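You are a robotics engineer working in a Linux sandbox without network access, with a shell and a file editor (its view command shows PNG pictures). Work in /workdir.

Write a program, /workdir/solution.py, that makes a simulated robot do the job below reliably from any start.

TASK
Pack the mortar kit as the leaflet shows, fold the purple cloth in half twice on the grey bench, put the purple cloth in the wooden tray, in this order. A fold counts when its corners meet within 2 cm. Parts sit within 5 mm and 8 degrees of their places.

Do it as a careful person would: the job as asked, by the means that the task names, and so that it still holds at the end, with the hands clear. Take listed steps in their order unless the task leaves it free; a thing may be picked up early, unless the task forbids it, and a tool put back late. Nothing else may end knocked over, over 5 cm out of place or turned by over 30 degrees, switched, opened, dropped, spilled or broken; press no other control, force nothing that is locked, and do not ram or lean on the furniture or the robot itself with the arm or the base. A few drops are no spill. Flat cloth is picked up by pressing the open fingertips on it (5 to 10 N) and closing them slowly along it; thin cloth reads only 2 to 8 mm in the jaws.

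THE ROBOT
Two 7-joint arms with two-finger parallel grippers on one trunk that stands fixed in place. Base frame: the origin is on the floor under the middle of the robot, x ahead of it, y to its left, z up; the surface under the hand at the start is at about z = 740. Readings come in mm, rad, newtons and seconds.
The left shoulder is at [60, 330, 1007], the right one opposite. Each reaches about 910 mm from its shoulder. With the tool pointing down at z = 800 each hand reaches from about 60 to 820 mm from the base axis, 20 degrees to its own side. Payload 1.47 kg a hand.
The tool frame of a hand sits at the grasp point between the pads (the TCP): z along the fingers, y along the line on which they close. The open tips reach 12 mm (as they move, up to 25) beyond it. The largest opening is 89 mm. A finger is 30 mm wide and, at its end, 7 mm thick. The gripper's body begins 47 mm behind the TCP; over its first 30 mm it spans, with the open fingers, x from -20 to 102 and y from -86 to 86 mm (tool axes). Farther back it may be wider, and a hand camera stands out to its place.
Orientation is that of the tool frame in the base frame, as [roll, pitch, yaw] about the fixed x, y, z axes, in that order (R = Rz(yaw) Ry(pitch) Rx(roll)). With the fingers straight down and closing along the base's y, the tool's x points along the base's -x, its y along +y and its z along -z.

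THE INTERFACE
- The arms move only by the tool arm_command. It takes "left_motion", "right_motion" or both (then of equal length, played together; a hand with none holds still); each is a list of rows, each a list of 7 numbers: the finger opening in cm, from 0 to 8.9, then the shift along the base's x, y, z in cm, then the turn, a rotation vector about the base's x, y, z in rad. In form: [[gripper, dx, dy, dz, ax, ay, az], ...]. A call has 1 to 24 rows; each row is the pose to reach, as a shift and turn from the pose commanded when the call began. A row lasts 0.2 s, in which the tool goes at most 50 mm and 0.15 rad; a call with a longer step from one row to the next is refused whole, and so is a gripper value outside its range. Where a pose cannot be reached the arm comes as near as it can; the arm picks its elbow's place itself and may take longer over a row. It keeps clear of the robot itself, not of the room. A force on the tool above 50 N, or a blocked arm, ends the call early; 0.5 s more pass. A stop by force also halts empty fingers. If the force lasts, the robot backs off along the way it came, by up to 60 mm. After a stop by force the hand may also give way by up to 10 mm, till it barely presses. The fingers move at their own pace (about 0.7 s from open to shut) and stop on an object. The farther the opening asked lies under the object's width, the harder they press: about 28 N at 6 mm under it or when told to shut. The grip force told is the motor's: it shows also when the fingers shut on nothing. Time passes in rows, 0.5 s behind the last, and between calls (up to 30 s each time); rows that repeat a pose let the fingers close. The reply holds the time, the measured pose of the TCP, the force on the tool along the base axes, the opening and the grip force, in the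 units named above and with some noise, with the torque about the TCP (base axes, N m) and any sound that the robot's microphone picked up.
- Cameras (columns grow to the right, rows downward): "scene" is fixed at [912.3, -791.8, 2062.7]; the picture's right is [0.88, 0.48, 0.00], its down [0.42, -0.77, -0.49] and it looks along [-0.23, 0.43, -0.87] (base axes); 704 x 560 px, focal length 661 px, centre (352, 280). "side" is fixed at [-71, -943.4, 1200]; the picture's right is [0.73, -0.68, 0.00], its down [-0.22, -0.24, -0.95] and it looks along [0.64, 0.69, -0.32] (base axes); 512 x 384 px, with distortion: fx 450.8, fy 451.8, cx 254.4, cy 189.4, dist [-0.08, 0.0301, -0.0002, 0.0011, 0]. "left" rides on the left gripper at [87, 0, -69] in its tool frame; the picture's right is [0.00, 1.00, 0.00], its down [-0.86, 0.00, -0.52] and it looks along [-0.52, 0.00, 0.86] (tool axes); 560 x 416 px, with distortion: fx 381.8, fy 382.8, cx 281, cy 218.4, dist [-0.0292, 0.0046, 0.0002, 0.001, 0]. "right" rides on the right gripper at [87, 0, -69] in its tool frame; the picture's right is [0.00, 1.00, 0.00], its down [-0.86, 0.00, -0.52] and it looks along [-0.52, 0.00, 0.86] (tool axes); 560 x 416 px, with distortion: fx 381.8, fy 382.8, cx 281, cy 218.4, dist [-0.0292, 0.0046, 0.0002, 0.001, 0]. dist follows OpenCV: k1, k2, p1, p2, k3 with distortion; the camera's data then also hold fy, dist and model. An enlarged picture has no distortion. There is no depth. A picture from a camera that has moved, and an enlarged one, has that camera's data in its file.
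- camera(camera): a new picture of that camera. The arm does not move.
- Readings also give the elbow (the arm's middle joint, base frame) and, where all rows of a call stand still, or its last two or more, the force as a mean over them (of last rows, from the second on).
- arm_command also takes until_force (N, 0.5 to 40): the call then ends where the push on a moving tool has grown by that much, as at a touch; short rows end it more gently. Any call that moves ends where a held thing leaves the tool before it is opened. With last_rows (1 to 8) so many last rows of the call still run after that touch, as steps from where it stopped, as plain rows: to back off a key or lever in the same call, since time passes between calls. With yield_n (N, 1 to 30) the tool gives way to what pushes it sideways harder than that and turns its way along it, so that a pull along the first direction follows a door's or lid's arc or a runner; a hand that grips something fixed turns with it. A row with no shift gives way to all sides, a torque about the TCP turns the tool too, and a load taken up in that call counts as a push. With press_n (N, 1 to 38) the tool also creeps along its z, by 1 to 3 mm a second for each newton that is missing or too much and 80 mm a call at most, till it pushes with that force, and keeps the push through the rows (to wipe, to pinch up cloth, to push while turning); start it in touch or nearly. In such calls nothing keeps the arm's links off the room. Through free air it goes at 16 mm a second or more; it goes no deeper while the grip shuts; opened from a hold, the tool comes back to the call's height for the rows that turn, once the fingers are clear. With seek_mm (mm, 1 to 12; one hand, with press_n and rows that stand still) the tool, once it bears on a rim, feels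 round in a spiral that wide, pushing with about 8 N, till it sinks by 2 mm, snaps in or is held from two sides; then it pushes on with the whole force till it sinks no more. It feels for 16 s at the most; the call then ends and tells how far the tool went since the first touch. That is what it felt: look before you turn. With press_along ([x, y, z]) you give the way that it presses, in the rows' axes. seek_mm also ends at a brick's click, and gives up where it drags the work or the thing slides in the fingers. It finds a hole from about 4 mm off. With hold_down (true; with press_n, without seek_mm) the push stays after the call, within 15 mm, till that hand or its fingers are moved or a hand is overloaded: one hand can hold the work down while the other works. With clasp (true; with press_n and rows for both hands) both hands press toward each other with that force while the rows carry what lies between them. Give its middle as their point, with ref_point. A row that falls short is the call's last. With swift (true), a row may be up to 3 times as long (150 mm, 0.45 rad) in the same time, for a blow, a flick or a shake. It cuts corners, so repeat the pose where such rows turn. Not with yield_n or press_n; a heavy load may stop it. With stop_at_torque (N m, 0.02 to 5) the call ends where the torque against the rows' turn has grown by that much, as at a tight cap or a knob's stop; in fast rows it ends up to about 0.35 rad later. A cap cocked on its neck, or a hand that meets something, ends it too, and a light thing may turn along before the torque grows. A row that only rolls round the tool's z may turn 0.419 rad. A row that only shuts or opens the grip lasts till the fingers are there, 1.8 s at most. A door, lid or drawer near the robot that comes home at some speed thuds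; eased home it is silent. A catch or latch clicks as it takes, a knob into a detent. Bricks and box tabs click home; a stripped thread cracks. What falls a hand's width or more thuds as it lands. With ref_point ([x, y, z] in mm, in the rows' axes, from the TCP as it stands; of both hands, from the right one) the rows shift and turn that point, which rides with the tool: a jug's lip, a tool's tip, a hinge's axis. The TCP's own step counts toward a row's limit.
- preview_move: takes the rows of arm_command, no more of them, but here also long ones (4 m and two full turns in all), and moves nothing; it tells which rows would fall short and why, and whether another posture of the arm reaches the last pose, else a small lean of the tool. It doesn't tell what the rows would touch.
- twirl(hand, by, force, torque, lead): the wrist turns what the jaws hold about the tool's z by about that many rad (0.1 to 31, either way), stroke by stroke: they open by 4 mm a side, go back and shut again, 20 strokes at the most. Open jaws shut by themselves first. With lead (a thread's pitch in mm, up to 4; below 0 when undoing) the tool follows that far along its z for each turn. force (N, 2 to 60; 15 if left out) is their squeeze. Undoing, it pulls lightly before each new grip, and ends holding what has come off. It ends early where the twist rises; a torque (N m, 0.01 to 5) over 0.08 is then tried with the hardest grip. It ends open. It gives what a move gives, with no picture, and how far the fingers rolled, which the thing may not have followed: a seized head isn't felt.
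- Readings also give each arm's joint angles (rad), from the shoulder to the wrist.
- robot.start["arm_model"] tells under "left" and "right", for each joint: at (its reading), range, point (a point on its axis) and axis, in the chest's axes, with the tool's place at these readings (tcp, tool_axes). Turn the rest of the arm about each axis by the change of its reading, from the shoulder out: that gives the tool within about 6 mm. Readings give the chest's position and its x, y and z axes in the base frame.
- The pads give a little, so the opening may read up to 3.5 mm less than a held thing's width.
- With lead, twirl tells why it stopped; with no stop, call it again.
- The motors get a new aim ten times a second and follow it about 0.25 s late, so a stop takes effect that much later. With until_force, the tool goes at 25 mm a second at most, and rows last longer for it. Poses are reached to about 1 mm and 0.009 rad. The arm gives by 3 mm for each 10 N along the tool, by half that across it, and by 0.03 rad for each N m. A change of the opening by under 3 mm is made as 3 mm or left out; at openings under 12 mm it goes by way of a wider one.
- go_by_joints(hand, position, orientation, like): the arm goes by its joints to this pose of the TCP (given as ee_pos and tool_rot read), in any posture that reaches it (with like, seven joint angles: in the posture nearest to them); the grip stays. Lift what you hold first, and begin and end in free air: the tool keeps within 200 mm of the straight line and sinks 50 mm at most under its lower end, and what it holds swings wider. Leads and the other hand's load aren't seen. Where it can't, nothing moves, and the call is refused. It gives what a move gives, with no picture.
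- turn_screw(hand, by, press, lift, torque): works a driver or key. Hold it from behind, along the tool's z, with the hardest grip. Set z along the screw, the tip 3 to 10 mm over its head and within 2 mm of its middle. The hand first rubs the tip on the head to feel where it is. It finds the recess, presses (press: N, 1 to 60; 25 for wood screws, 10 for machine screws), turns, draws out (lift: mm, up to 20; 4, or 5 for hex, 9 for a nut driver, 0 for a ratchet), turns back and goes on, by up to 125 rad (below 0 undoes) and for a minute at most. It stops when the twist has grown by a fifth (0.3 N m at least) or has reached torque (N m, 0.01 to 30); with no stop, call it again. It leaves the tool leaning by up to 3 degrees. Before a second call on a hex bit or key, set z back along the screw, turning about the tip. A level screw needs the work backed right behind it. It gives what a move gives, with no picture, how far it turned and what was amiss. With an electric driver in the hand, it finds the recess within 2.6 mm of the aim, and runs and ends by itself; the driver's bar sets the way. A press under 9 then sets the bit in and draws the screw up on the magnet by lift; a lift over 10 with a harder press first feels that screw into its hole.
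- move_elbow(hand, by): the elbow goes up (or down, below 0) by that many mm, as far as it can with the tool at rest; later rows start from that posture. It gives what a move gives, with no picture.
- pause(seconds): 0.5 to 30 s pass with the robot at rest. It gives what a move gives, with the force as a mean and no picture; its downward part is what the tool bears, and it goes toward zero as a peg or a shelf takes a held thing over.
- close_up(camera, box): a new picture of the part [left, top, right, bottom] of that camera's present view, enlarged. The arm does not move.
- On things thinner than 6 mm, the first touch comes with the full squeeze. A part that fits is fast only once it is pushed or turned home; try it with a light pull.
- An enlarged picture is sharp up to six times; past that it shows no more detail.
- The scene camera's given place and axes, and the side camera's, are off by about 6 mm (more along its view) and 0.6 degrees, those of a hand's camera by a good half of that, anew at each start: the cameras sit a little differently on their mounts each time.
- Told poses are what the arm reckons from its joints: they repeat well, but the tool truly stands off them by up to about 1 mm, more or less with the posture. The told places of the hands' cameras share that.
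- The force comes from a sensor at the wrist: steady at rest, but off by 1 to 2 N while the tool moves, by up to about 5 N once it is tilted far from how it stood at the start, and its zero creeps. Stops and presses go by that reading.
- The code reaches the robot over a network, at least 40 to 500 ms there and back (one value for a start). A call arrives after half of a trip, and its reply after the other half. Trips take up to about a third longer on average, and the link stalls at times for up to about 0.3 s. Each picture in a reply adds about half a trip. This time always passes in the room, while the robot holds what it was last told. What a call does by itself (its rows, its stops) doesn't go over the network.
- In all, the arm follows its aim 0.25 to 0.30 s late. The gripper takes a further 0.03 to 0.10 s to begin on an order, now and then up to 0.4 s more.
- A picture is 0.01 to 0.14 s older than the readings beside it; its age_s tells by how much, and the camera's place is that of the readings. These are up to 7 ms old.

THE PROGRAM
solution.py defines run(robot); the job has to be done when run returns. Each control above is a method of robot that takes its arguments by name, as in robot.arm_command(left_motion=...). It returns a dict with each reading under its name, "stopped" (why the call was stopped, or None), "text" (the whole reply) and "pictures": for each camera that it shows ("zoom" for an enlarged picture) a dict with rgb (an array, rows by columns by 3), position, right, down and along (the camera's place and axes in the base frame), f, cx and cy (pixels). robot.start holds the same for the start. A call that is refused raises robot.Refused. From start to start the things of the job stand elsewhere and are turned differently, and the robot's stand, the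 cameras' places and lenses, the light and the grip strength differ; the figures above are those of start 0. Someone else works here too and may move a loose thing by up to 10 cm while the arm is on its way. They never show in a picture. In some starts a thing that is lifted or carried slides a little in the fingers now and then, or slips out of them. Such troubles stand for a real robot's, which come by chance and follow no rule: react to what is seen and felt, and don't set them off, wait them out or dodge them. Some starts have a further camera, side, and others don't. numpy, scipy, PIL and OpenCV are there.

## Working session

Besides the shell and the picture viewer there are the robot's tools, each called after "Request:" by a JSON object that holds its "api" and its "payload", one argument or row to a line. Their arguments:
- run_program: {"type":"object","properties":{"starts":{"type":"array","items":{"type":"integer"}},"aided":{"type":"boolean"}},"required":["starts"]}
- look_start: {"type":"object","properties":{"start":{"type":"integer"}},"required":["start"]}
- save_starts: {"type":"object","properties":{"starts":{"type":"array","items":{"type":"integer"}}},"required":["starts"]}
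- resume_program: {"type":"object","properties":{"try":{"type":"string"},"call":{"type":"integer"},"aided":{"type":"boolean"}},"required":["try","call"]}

Start 0 reads:
t: 0.0
left_ee_pos: [376.1, 108.6, 1065.9]
left_tool_rot: [3.14, -0.002, -3.14]
left_force: [0.0, 0.0, 0.0]
left_moment: [0.0, 0.0, 0.0]
left_gripper_width: 88.8
left_grasp_force: 0.0
left_joint angles: [0.775, -0.318, -0.14, 2.075, -0.044, 1.382, -2.489]
left_elbow: [35.1, 364.8, 1301.9]
right_ee_pos: [457.3, -279.2, 1017.4]
right_tool_rot: [-3.14, 0.0, 3.142]
right_force: [0.0, 0.0, 0.0]
right_moment: [0.0, 0.0, 0.0]
right_gripper_width: 88.8
right_grasp_force: 0.1
right_joint angles: [1.473, -0.67, -1.052, 2.129, -0.579, 1.417, -2.51]
right_elbow: [90.0, -495.2, 1252.9]
chest position: [-0.1, -0.1, 1006.9]
chest axes: [[1.0, 0.0004, 0.0], [-0.0004, 1.0, 0.0], [0.0, 0.0, 1.0]]
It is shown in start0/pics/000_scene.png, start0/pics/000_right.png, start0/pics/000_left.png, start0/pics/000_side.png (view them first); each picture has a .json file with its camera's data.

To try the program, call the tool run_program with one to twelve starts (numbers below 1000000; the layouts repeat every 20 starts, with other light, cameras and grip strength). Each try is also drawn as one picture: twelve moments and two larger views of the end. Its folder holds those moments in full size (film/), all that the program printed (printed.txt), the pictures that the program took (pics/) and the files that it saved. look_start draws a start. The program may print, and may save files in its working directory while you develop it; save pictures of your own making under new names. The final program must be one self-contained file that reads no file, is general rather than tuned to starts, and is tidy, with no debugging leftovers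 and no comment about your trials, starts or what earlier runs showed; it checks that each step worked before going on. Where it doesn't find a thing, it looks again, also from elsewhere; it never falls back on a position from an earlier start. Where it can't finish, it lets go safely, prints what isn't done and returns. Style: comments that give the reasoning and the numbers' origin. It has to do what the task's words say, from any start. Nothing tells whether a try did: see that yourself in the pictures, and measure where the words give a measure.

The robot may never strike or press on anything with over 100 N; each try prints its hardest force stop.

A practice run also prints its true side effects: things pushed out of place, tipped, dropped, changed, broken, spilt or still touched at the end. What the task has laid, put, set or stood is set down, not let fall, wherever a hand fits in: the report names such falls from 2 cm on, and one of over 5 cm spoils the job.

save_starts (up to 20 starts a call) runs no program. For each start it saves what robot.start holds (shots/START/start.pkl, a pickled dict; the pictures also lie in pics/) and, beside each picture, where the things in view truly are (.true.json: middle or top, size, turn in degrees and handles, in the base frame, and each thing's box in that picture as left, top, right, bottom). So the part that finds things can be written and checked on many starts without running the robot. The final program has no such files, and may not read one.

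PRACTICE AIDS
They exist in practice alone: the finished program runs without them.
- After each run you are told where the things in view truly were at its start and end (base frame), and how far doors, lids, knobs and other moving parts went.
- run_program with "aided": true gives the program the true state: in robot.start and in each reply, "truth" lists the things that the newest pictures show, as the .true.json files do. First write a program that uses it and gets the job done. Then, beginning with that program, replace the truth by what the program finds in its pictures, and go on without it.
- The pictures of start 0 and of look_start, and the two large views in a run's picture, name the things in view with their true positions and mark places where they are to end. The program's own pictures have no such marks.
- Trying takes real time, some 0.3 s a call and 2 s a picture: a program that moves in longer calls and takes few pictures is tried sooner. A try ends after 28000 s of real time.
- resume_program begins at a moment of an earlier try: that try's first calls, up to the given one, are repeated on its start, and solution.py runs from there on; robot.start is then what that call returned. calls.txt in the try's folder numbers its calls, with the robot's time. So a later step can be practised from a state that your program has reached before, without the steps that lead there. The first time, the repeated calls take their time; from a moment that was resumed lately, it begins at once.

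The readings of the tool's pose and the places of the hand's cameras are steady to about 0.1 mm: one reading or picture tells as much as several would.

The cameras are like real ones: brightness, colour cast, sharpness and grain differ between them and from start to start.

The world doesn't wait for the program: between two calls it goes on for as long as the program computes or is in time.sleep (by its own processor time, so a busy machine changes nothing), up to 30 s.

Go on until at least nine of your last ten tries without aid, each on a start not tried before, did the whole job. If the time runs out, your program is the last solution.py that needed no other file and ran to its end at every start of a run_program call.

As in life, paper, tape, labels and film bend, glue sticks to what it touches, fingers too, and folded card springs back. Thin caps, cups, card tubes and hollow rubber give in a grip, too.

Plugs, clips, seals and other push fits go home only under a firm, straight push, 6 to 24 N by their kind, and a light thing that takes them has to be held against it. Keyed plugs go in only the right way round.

```bash
cd /workdir; ls -laR . | head -60; cat start0/pics/*.json; nproc; free -g; python3 -c "import cv2, scipy, numpy, sys; print(cv2.__version__, scipy.__version__, numpy.__version__, sys.version)"
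```

```text
.:
total 16
drwxr-xr-x  4 agent agent 4096 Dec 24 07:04 .
drwxr-xr-x 22 root  root  4096 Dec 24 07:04 ..
drwxr-xr-x  2 agent agent 4096 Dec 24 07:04 pics
drwxr-xr-x  3 agent agent 4096 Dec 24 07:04 start0

./pics:
total 8
drwxr-xr-x 2 agent agent 4096 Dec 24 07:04 .
drwxr-xr-x 4 agent agent 4096 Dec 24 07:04 ..

./start0:
total 12
drwxr-xr-x 3 agent agent 4096 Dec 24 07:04 .
drwxr-xr-x 4 agent agent 4096 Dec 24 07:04 ..
drwxr-xr-x 2 agent agent 4096 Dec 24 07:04 pics

./start0/pics:
total 1644
drwxr-xr-x 2 agent agent   4096 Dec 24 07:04 .
drwxr-xr-x 3 agent agent   4096 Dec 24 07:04 ..
-rw-r--r-- 1 agent agent    270 Jan  1  1970 000_left.json
-rw-r--r-- 1 agent agent 336525 Jan  1  1970 000_left.png
-rw-r--r-- 1 agent agent    272 Jan  1  1970 000_right.json
-rw-r--r-- 1 agent agent 347843 Jan  1  1970 000_right.png
-rw-r--r-- 1 agent agent    194 Jan  1  1970 000_scene.json
-rw-r--r-- 1 agent agent 659326 Jan  1  1970 000_scene.png
-rw-r--r-- 1 agent agent    270 Jan  1  1970 000_side.json
-rw-r--r-- 1 agent agent 310998 Jan  1  1970 000_side.png
{"position": [289.7, 108.5, 1135.3], "right": [-0.0024, 1.0, 0.0016], "down": [0.8567, 0.0012, 0.5158], "along": [0.5158, 0.0026, -0.8567], "f": 381.8, "cx": 281.0, "cy": 218.4, "fy": 382.8, "dist": [-0.0292, 0.0046, 0.0002, 0.001, 0], "model": "radial", "age_s": 0.085}{"position": [370.7, -278.8, 1087.3], "right": [-0.0004, 1.0, -0.0002], "down": [0.8562, 0.0004, 0.5167], "along": [0.5167, 0.0001, -0.8562], "f": 381.8, "cx": 281.0, "cy": 218.4, "fy": 382.8, "dist": [-0.0292, 0.0046, 0.0002, 0.001, 0], "model": "radial", "age_s": 0.112}{"position": [912.3, -791.8, 2062.7], "right": [0.8775, 0.4796, 0.0], "down": [0.4186, -0.7659, -0.488], "along": [-0.234, 0.4282, -0.8729], "f": 661.2, "cx": 352.0, "cy": 280.0, "age_s":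 0.105}{"position": [-71.0, -943.4, 1200.0], "right": [0.7342, -0.679, 0.0], "down": [-0.22, -0.2379, -0.9461], "along": [0.6423, 0.6946, -0.324], "f": 450.8, "cx": 254.4, "cy": 189.4, "fy": 451.8, "dist": [-0.08, 0.0301, -0.0002, 0.0011, 0], "model": "radial", "age_s": 0.102}2
               total        used        free      shared  buff/cache   available
Mem:               3           0           3           0           0           3
Swap:              0           0           0
4.12.0 1.16.1 2.3.5 3.13.15 (main, Aug  5 2026, 12:25:43) [GCC 15.3.0]
```

View /workdir/start0/pics/000_scene.png

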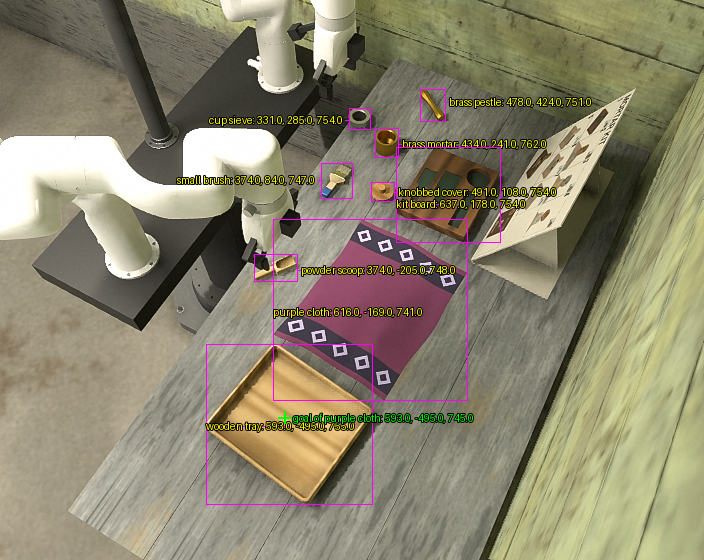

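View /workdir/start0/pics/000_right.png

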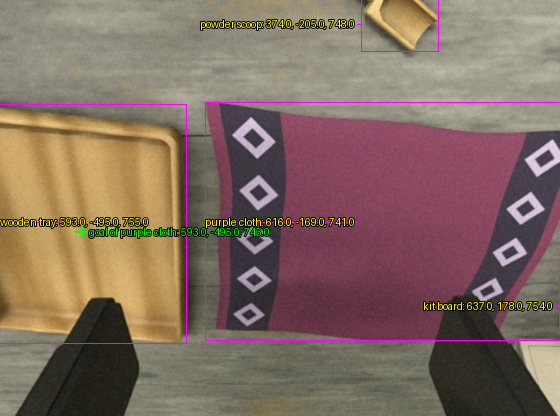

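View /workdir/start0/pics/000_left.png

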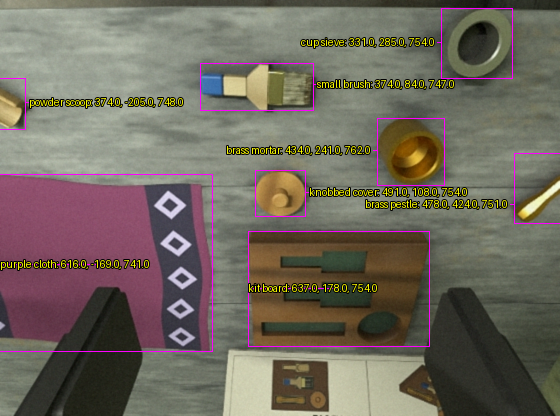

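View /workdir/start0/pics/000_side.png

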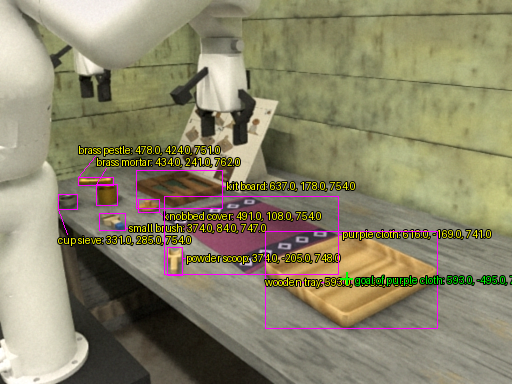

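Request:
{"api": "save_starts", "payload": {
  "starts": [0,1,2,3,4,5,6,7,8,9,10,11,12,13,14,15,16,17,18,19]
}}

```text
shots/0: start.pkl, pics/000_scene.true.json, pics/000_right.true.json, pics/000_left.true.json, pics/000_side.true.json
shots/1: start.pkl, pics/000_scene.true.json, pics/000_right.true.json, pics/000_left.true.json, pics/000_side.true.json
shots/2: start.pkl, pics/000_scene.true.json, pics/000_right.true.json, pics/000_left.true.json, pics/000_side.true.json
shots/3: start.pkl, pics/000_scene.true.json, pics/000_right.true.json, pics/000_left.true.json, pics/000_side.true.json
shots/4: start.pkl, pics/000_scene.true.json, pics/000_right.true.json, pics/000_left.true.json, pics/000_side.true.json
shots/5: start.pkl, pics/000_scene.true.json, pics/000_right.true.json, pics/000_left.true.json, pics/000_side.true.json
shots/6: start.pkl, pics/000_scene.true.json, pics/000_right.true.json, pics/000_left.true.json, pics/000_side.true.json
shots/7: start.pkl, pics/000_scene.true.json, pics/000_right.true.json, pics/000_left.true.json, pics/000_side.true.json
shots/8: start.pkl, pics/000_scene.true.json, pics/000_right.true.json, pics/000_left.true.json, pics/000_side.true.json
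shots/9: start.pkl, pics/000_scene.true.json, pics/000_right.true.json, pics/000_left.true.json, pics/000_side.true.json
shots/10: start.pkl, pics/000_scene.true.json, pics/000_right.true.json, pics/000_left.true.json, pics/000_side.true.json
shots/11: start.pkl, pics/000_scene.true.json, pics/000_right.true.json, pics/000_left.true.json, pics/000_side.true.json
shots/12: start.pkl, pics/000_scene.true.json, pics/000_right.true.json, pics/000_left.true.json, pics/000_side.true.json
shots/13: start.pkl, pics/000_scene.true.json, pics/000_right.true.json, pics/000_left.true.json, pics/000_side.true.json
shots/14: start.pkl, pics/000_scene.true.json, pics/000_right.true.json, pics/000_left.true.json, pics/000_side.true.json
shots/15: start.pkl, pics/000_scene.true.json, pics/000_right.true.json, pics/000_left.true.json, pics/000_side.true.json
shots/16: start.pkl, pics/000_scene.true.json, pics/000_right.true.json, pics/000_left.true.json, pics/000_side.true.json
shots/17: start.pkl, pics/000_scene.true.json, pics/000_right.true.json, pics/000_left.true.json, pics/000_side.true.json
shots/18: start.pkl, pics/000_scene.true.json, pics/000_right.true.json, pics/000_left.true.json, pics/000_side.true.json
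shots/19: start.pkl, pics/000_scene.true.json, pics/000_right.true.json, pics/000_left.true.json, pics/000_side.true.json
```

```bash
cd /workdir; ls shots/0 shots/0/pics; cat shots/0/pics/000_scene.true.json; echo; python3 -c "
import pickle
d=pickle.load(open('shots/0/start.pkl','rb'))
for k,v in d.items():
    if k=='pictures':
        for c,p in v.items(): print(c,{a:(b if a!='rgb' else b.shape) for a,b in p.items()})
    else: print(k,repr(v))
"
```

```text
shots/0:
pics
start.pkl

shots/0/pics:
000_left.json
000_left.png
000_left.true.json
000_right.json
000_right.png
000_right.true.json
000_scene.json
000_scene.png
000_scene.true.json
000_side.json
000_side.png
000_side.true.json
{"time_s": 0.0, "things": [{"name": "brass mortar", "centre": [434.0, 241.0, 762.0], "size": [56.0, 56.0, 45.0], "yaw": 142.0, "tilt": 0, "foot_top_z": [740.0, 785.0], "box": [375, 128, 398, 157]}, {"name": "cup sieve", "centre": [331.0, 285.0, 754.0], "size": [56.0, 56.0, 28.0], "yaw": 136.0, "tilt": 0, "foot_top_z": [740.0, 768.0], "box": [349, 108, 370, 129]}, {"name": "knobbed cover", "centre": [491.0, 108.0, 754.0], "size": [56.0, 56.0, 29.0], "yaw": -13.0, "tilt": 0, "foot_top_z": [740.0, 769.0], "box": [371, 182, 394, 201]}, {"name": "brass pestle", "centre": [478.0, 424.0, 751.0], "size": [110.0, 22.0, 22.0], "yaw": -36.0, "tilt": 0, "foot_top_z": [740.0, 762.0], "box": [420, 89, 445, 121]}, {"name": "small brush", "centre": [374.0, 84.0, 747.0], "size": [108.0, 42.0, 14.0], "yaw": -93.0, "tilt": 0, "foot_top_z": [740.0, 754.0], "box": [321, 163, 352, 198]}, {"name": "powder scoop", "centre": [374.0, -205.0, 748.0], "size": [100.0, 30.0, 17.0], "yaw": -124.0, "tilt": 0, "foot_top_z": [740.0, 757.0], "box": [254, 254, 297, 281]}, {"name": "purple cloth", "centre": [616.0, -169.0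, 741.0], "corners": [[457.0, -345.0, 741.0], [739.0, -363.0, 741.0], [767.0, 0.0, 741.0], [484.0, 17.0, 741.0]], "top_z": 742.0, "own_corners": [[457.0, -345.0, 741.0], [739.0, -363.0, 741.0], [767.0, 0.0, 741.0], [484.0, 17.0, 741.0]], "lies_open": 1.0, "box": [273, 219, 467, 400]}, {"name": "grey bench", "top": [670.0, -150.0, 740.0], "size": [1380.0, 710.0], "yaw": -90.0}, {"name": "wipe tray", "top": [593.0, -495.0, 745.0], "size": [213.0, 248.0], "yaw": -97.0}, {"name": "wooden tray", "centre": [593.0, -495.0, 755.0], "size": [225.0, 260.0, 30.0], "yaw": -97.0, "tilt": 0, "foot_top_z": [740.0, 770.0], "box": [206, 344, 372, 504]}, {"name": "kit board", "centre": [637.0, 178.0, 754.0], "size": [215.0, 178.0, 28.0], "yaw": -90.0, "tilt": 0, "foot_top_z": [740.0, 768.0], "box": [396, 147, 500, 242]}]}
stopped None
text 't: 0.0\nleft_ee_pos: [376.1, 108.6, 1065.9]\nleft_tool_rot: [3.14, -0.002, -3.14]\nleft_force: [0.0, 0.0, 0.0]\nleft_moment: [0.0, 0.0, 0.0]\nleft_gripper_width: 88.8\nleft_grasp_force: 0.0\nleft_joint angles: [0.775, -0.318, -0.14, 2.075, -0.044, 1.382, -2.489]\nleft_elbow: [35.1, 364.8, 1301.9]\nright_ee_pos: [457.3, -279.2, 1017.4]\nright_tool_rot: [-3.14, 0.0, 3.142]\nright_force: [0.0, 0.0, 0.0]\nright_moment: [0.0, 0.0, 0.0]\nright_gripper_width: 88.8\nright_grasp_force: 0.1\nright_joint angles: [1.473, -0.67, -1.052, 2.129, -0.579, 1.417, -2.51]\nright_elbow: [90.0, -495.2, 1252.9]\nchest position: [-0.1, -0.1, 1006.9]\nchest axes: [[1.0, 0.0004, 0.0], [-0.0004, 1.0, 0.0], [0.0, 0.0, 1.0]]'
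t 0.0
left_ee_pos [376.1, 108.6, 1065.9]
left_tool_rot [3.14, -0.002, -3.14]
left_force [0.0, 0.0, 0.0]
left_moment [0.0, 0.0, 0.0]
left_gripper_width 88.8
left_grasp_force 0.0
left_joint angles [0.775, -0.318, -0.14, 2.075, -0.044, 1.382, -2.489]
left_elbow [35.1, 364.8, 1301.9]
right_ee_pos [457.3, -279.2, 1017.4]
right_tool_rot [-3.14, 0.0, 3.142]
right_force [0.0, 0.0, 0.0]
right_moment [0.0, 0.0, 0.0]
right_gripper_width 88.8
right_grasp_force 0.1
right_joint angles [1.473, -0.67, -1.052, 2.129, -0.579, 1.417, -2.51]
right_elbow [90.0, -495.2, 1252.9]
chest position [-0.1, -0.1, 1006.9]
chest axes [[1.0, 0.0004, 0.0], [-0.0004, 1.0, 0.0], [0.0, 0.0, 1.0]]
scene {'position': array([ 912.3, -791.8, 2062.7]), 'right': array([0.8775, 0.4796, 0.    ]), 'down': array([ 0.4186, -0.7659, -0.488 ]), 'along': array([-0.234 ,  0.4282, -0.8729]), 'f': 661.2, 'cx': 352.0, 'cy': 280.0, 'age_s': 0.105, 'rgb': (560, 704, 3)}
right {'position': array([ 370.7, -278.8, 1087.3]), 'right': array([-4.e-04,  1.e+00, -2.e-04]), 'down': array([8.562e-01, 4.000e-04, 5.167e-01]), 'along': array([ 5.167e-01,  1.000e-04, -8.562e-01]), 'f': 381.8, 'cx': 281.0, 'cy': 218.4, 'fy': 382.8, 'dist': array([-0.0292,  0.0046,  0.0002,  0.001 ,  0.    ]), 'model': 'radial', 'age_s': 0.112, 'rgb': (416, 560, 3)}
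left {'position': array([ 289.7,  108.5, 1135.3]), 'right': array([-0.0024,  1.    ,  0.0016]), 'down': array([0.8567, 0.0012, 0.5158]), 'along': array([ 0.5158,  0.0026, -0.8567]), 'f': 381.8, 'cx': 281.0, 'cy': 218.4, 'fy': 382.8, 'dist': array([-0.0292,  0.0046,  0.0002,  0.001 ,  0.    ]), 'model': 'radial', 'age_s': 0.085, 'rgb': (416, 560, 3)}
side {'position': array([ -71. , -943.4, 1200. ]), 'right': array([ 0.7342, -0.679 ,  0.    ]), 'down': array([-0.22  , -0.2379, -0.9461]), 'along': array([ 0.6423,  0.6946, -0.324 ]), 'f': 450.8, 'cx': 254.4, 'cy': 189.4, 'fy': 451.8, 'dist': array([-0.08  ,  0.0301, -0.0002,  0.0011,  0.    ]), 'model': 'radial', 'age_s': 0.102, 'rgb': (384, 512, 3)}
arm_model {'left': {'at': [0.77562, -0.31748, -0.13875, 2.07555, -0.04398, 1.38248, -2.48797], 'range': [[-3.05433, 3.05433], [-2.02458, 2.05949], [-3.05433, 3.05433], [-0.05236, 3.15905], [-3.05433, 3.05433], [-1.65806, 3.10669], [-3.05433, 3.05433]], 'point': [[60.0, 330.0, 0.0], [60.0, 330.0, 0.0], [-5.3, 394.0, 278.4], [35.1, 364.6, 294.6], [316.1, 154.4, 305.9], [316.1, 154.4, 305.9], [376.4, 108.3, 208.8]], 'axis': [[0.0, 0.0, -1.0], [0.7002, 0.7139, 0.0], [0.2228, -0.2186, -0.95], [0.5996, 0.7991, -0.0432], [-0.7805, 0.5959, 0.1888], [0.6068, 0.7949, -0.0001], [0.0013, -0.0009, 1.0]], 'slides': [False, False, False, False, False, False, False], 'tcp': [376.2, 108.5, 59.0], 'tool_axes': [[-1.0, -0.0016, 0.0013], [-0.0016, 1.0, 0.0009], [-0.0013, 0.0009, -1.0]]}, 'right': {'at': [1.47341, -0.6709, -1.05261, 2.12878, -0.5791, 1.41738, -2.50943], 'range': [[-3.05433, 3.05433], [-2.02458, 2.05949], [-3.05433, 3.05433], [-0.05236, 3.15905], [-3.05433, 3.05433], [-1.65806, 3.10669], [-3.05433, 3.05433]], 'point': [[60.0, -330.0, 0.0], [60.0, -330.0, 0.0], [42.3, -511.3, 229.5],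 [89.7, -495.5, 245.6], [395.9, -324.0, 257.2], [395.9, -324.0, 257.2], [457.2, -279.2, 160.2]], 'axis': [[0.0, 0.0, 1.0], [-0.9953, 0.0972, 0.0], [-0.0605, -0.6188, 0.7832], [-0.4267, 0.7254, 0.5401], [0.7975, 0.5834, -0.1534], [-0.5905, 0.807, -0.0008], [0.0, -0.001, -1.0]], 'slides': [False, False, False, False, False, False, False], 'tcp': [457.2, -279.3, 10.4], 'tool_axes': [[-1.0, 0.0004, 0.0], [0.0004, 1.0, -0.001], [0.0, -0.001, -1.0]]}}
```

```bash
cd /workdir; mkdir -p my; python3 -c "
import pickle, numpy as np, cv2
for g in range(5):
    ims=[]
    for s in range(4*g,4*g+4):
        d=pickle.load(open(f'shots/{s}/start.pkl','rb'))
        im=d['pictures']['scene']['rgb'][:,:,::-1].copy()
        cv2.putText(im,str(s),(10,30),0,1,(0,0,255),2)
        ims.append(im)
    cv2.imwrite(f'my/scenes{g}.png',np.vstack([np.hstack(ims[:2]),np.hstack(ims[2:])]))
"
```

```text
(no output)
```

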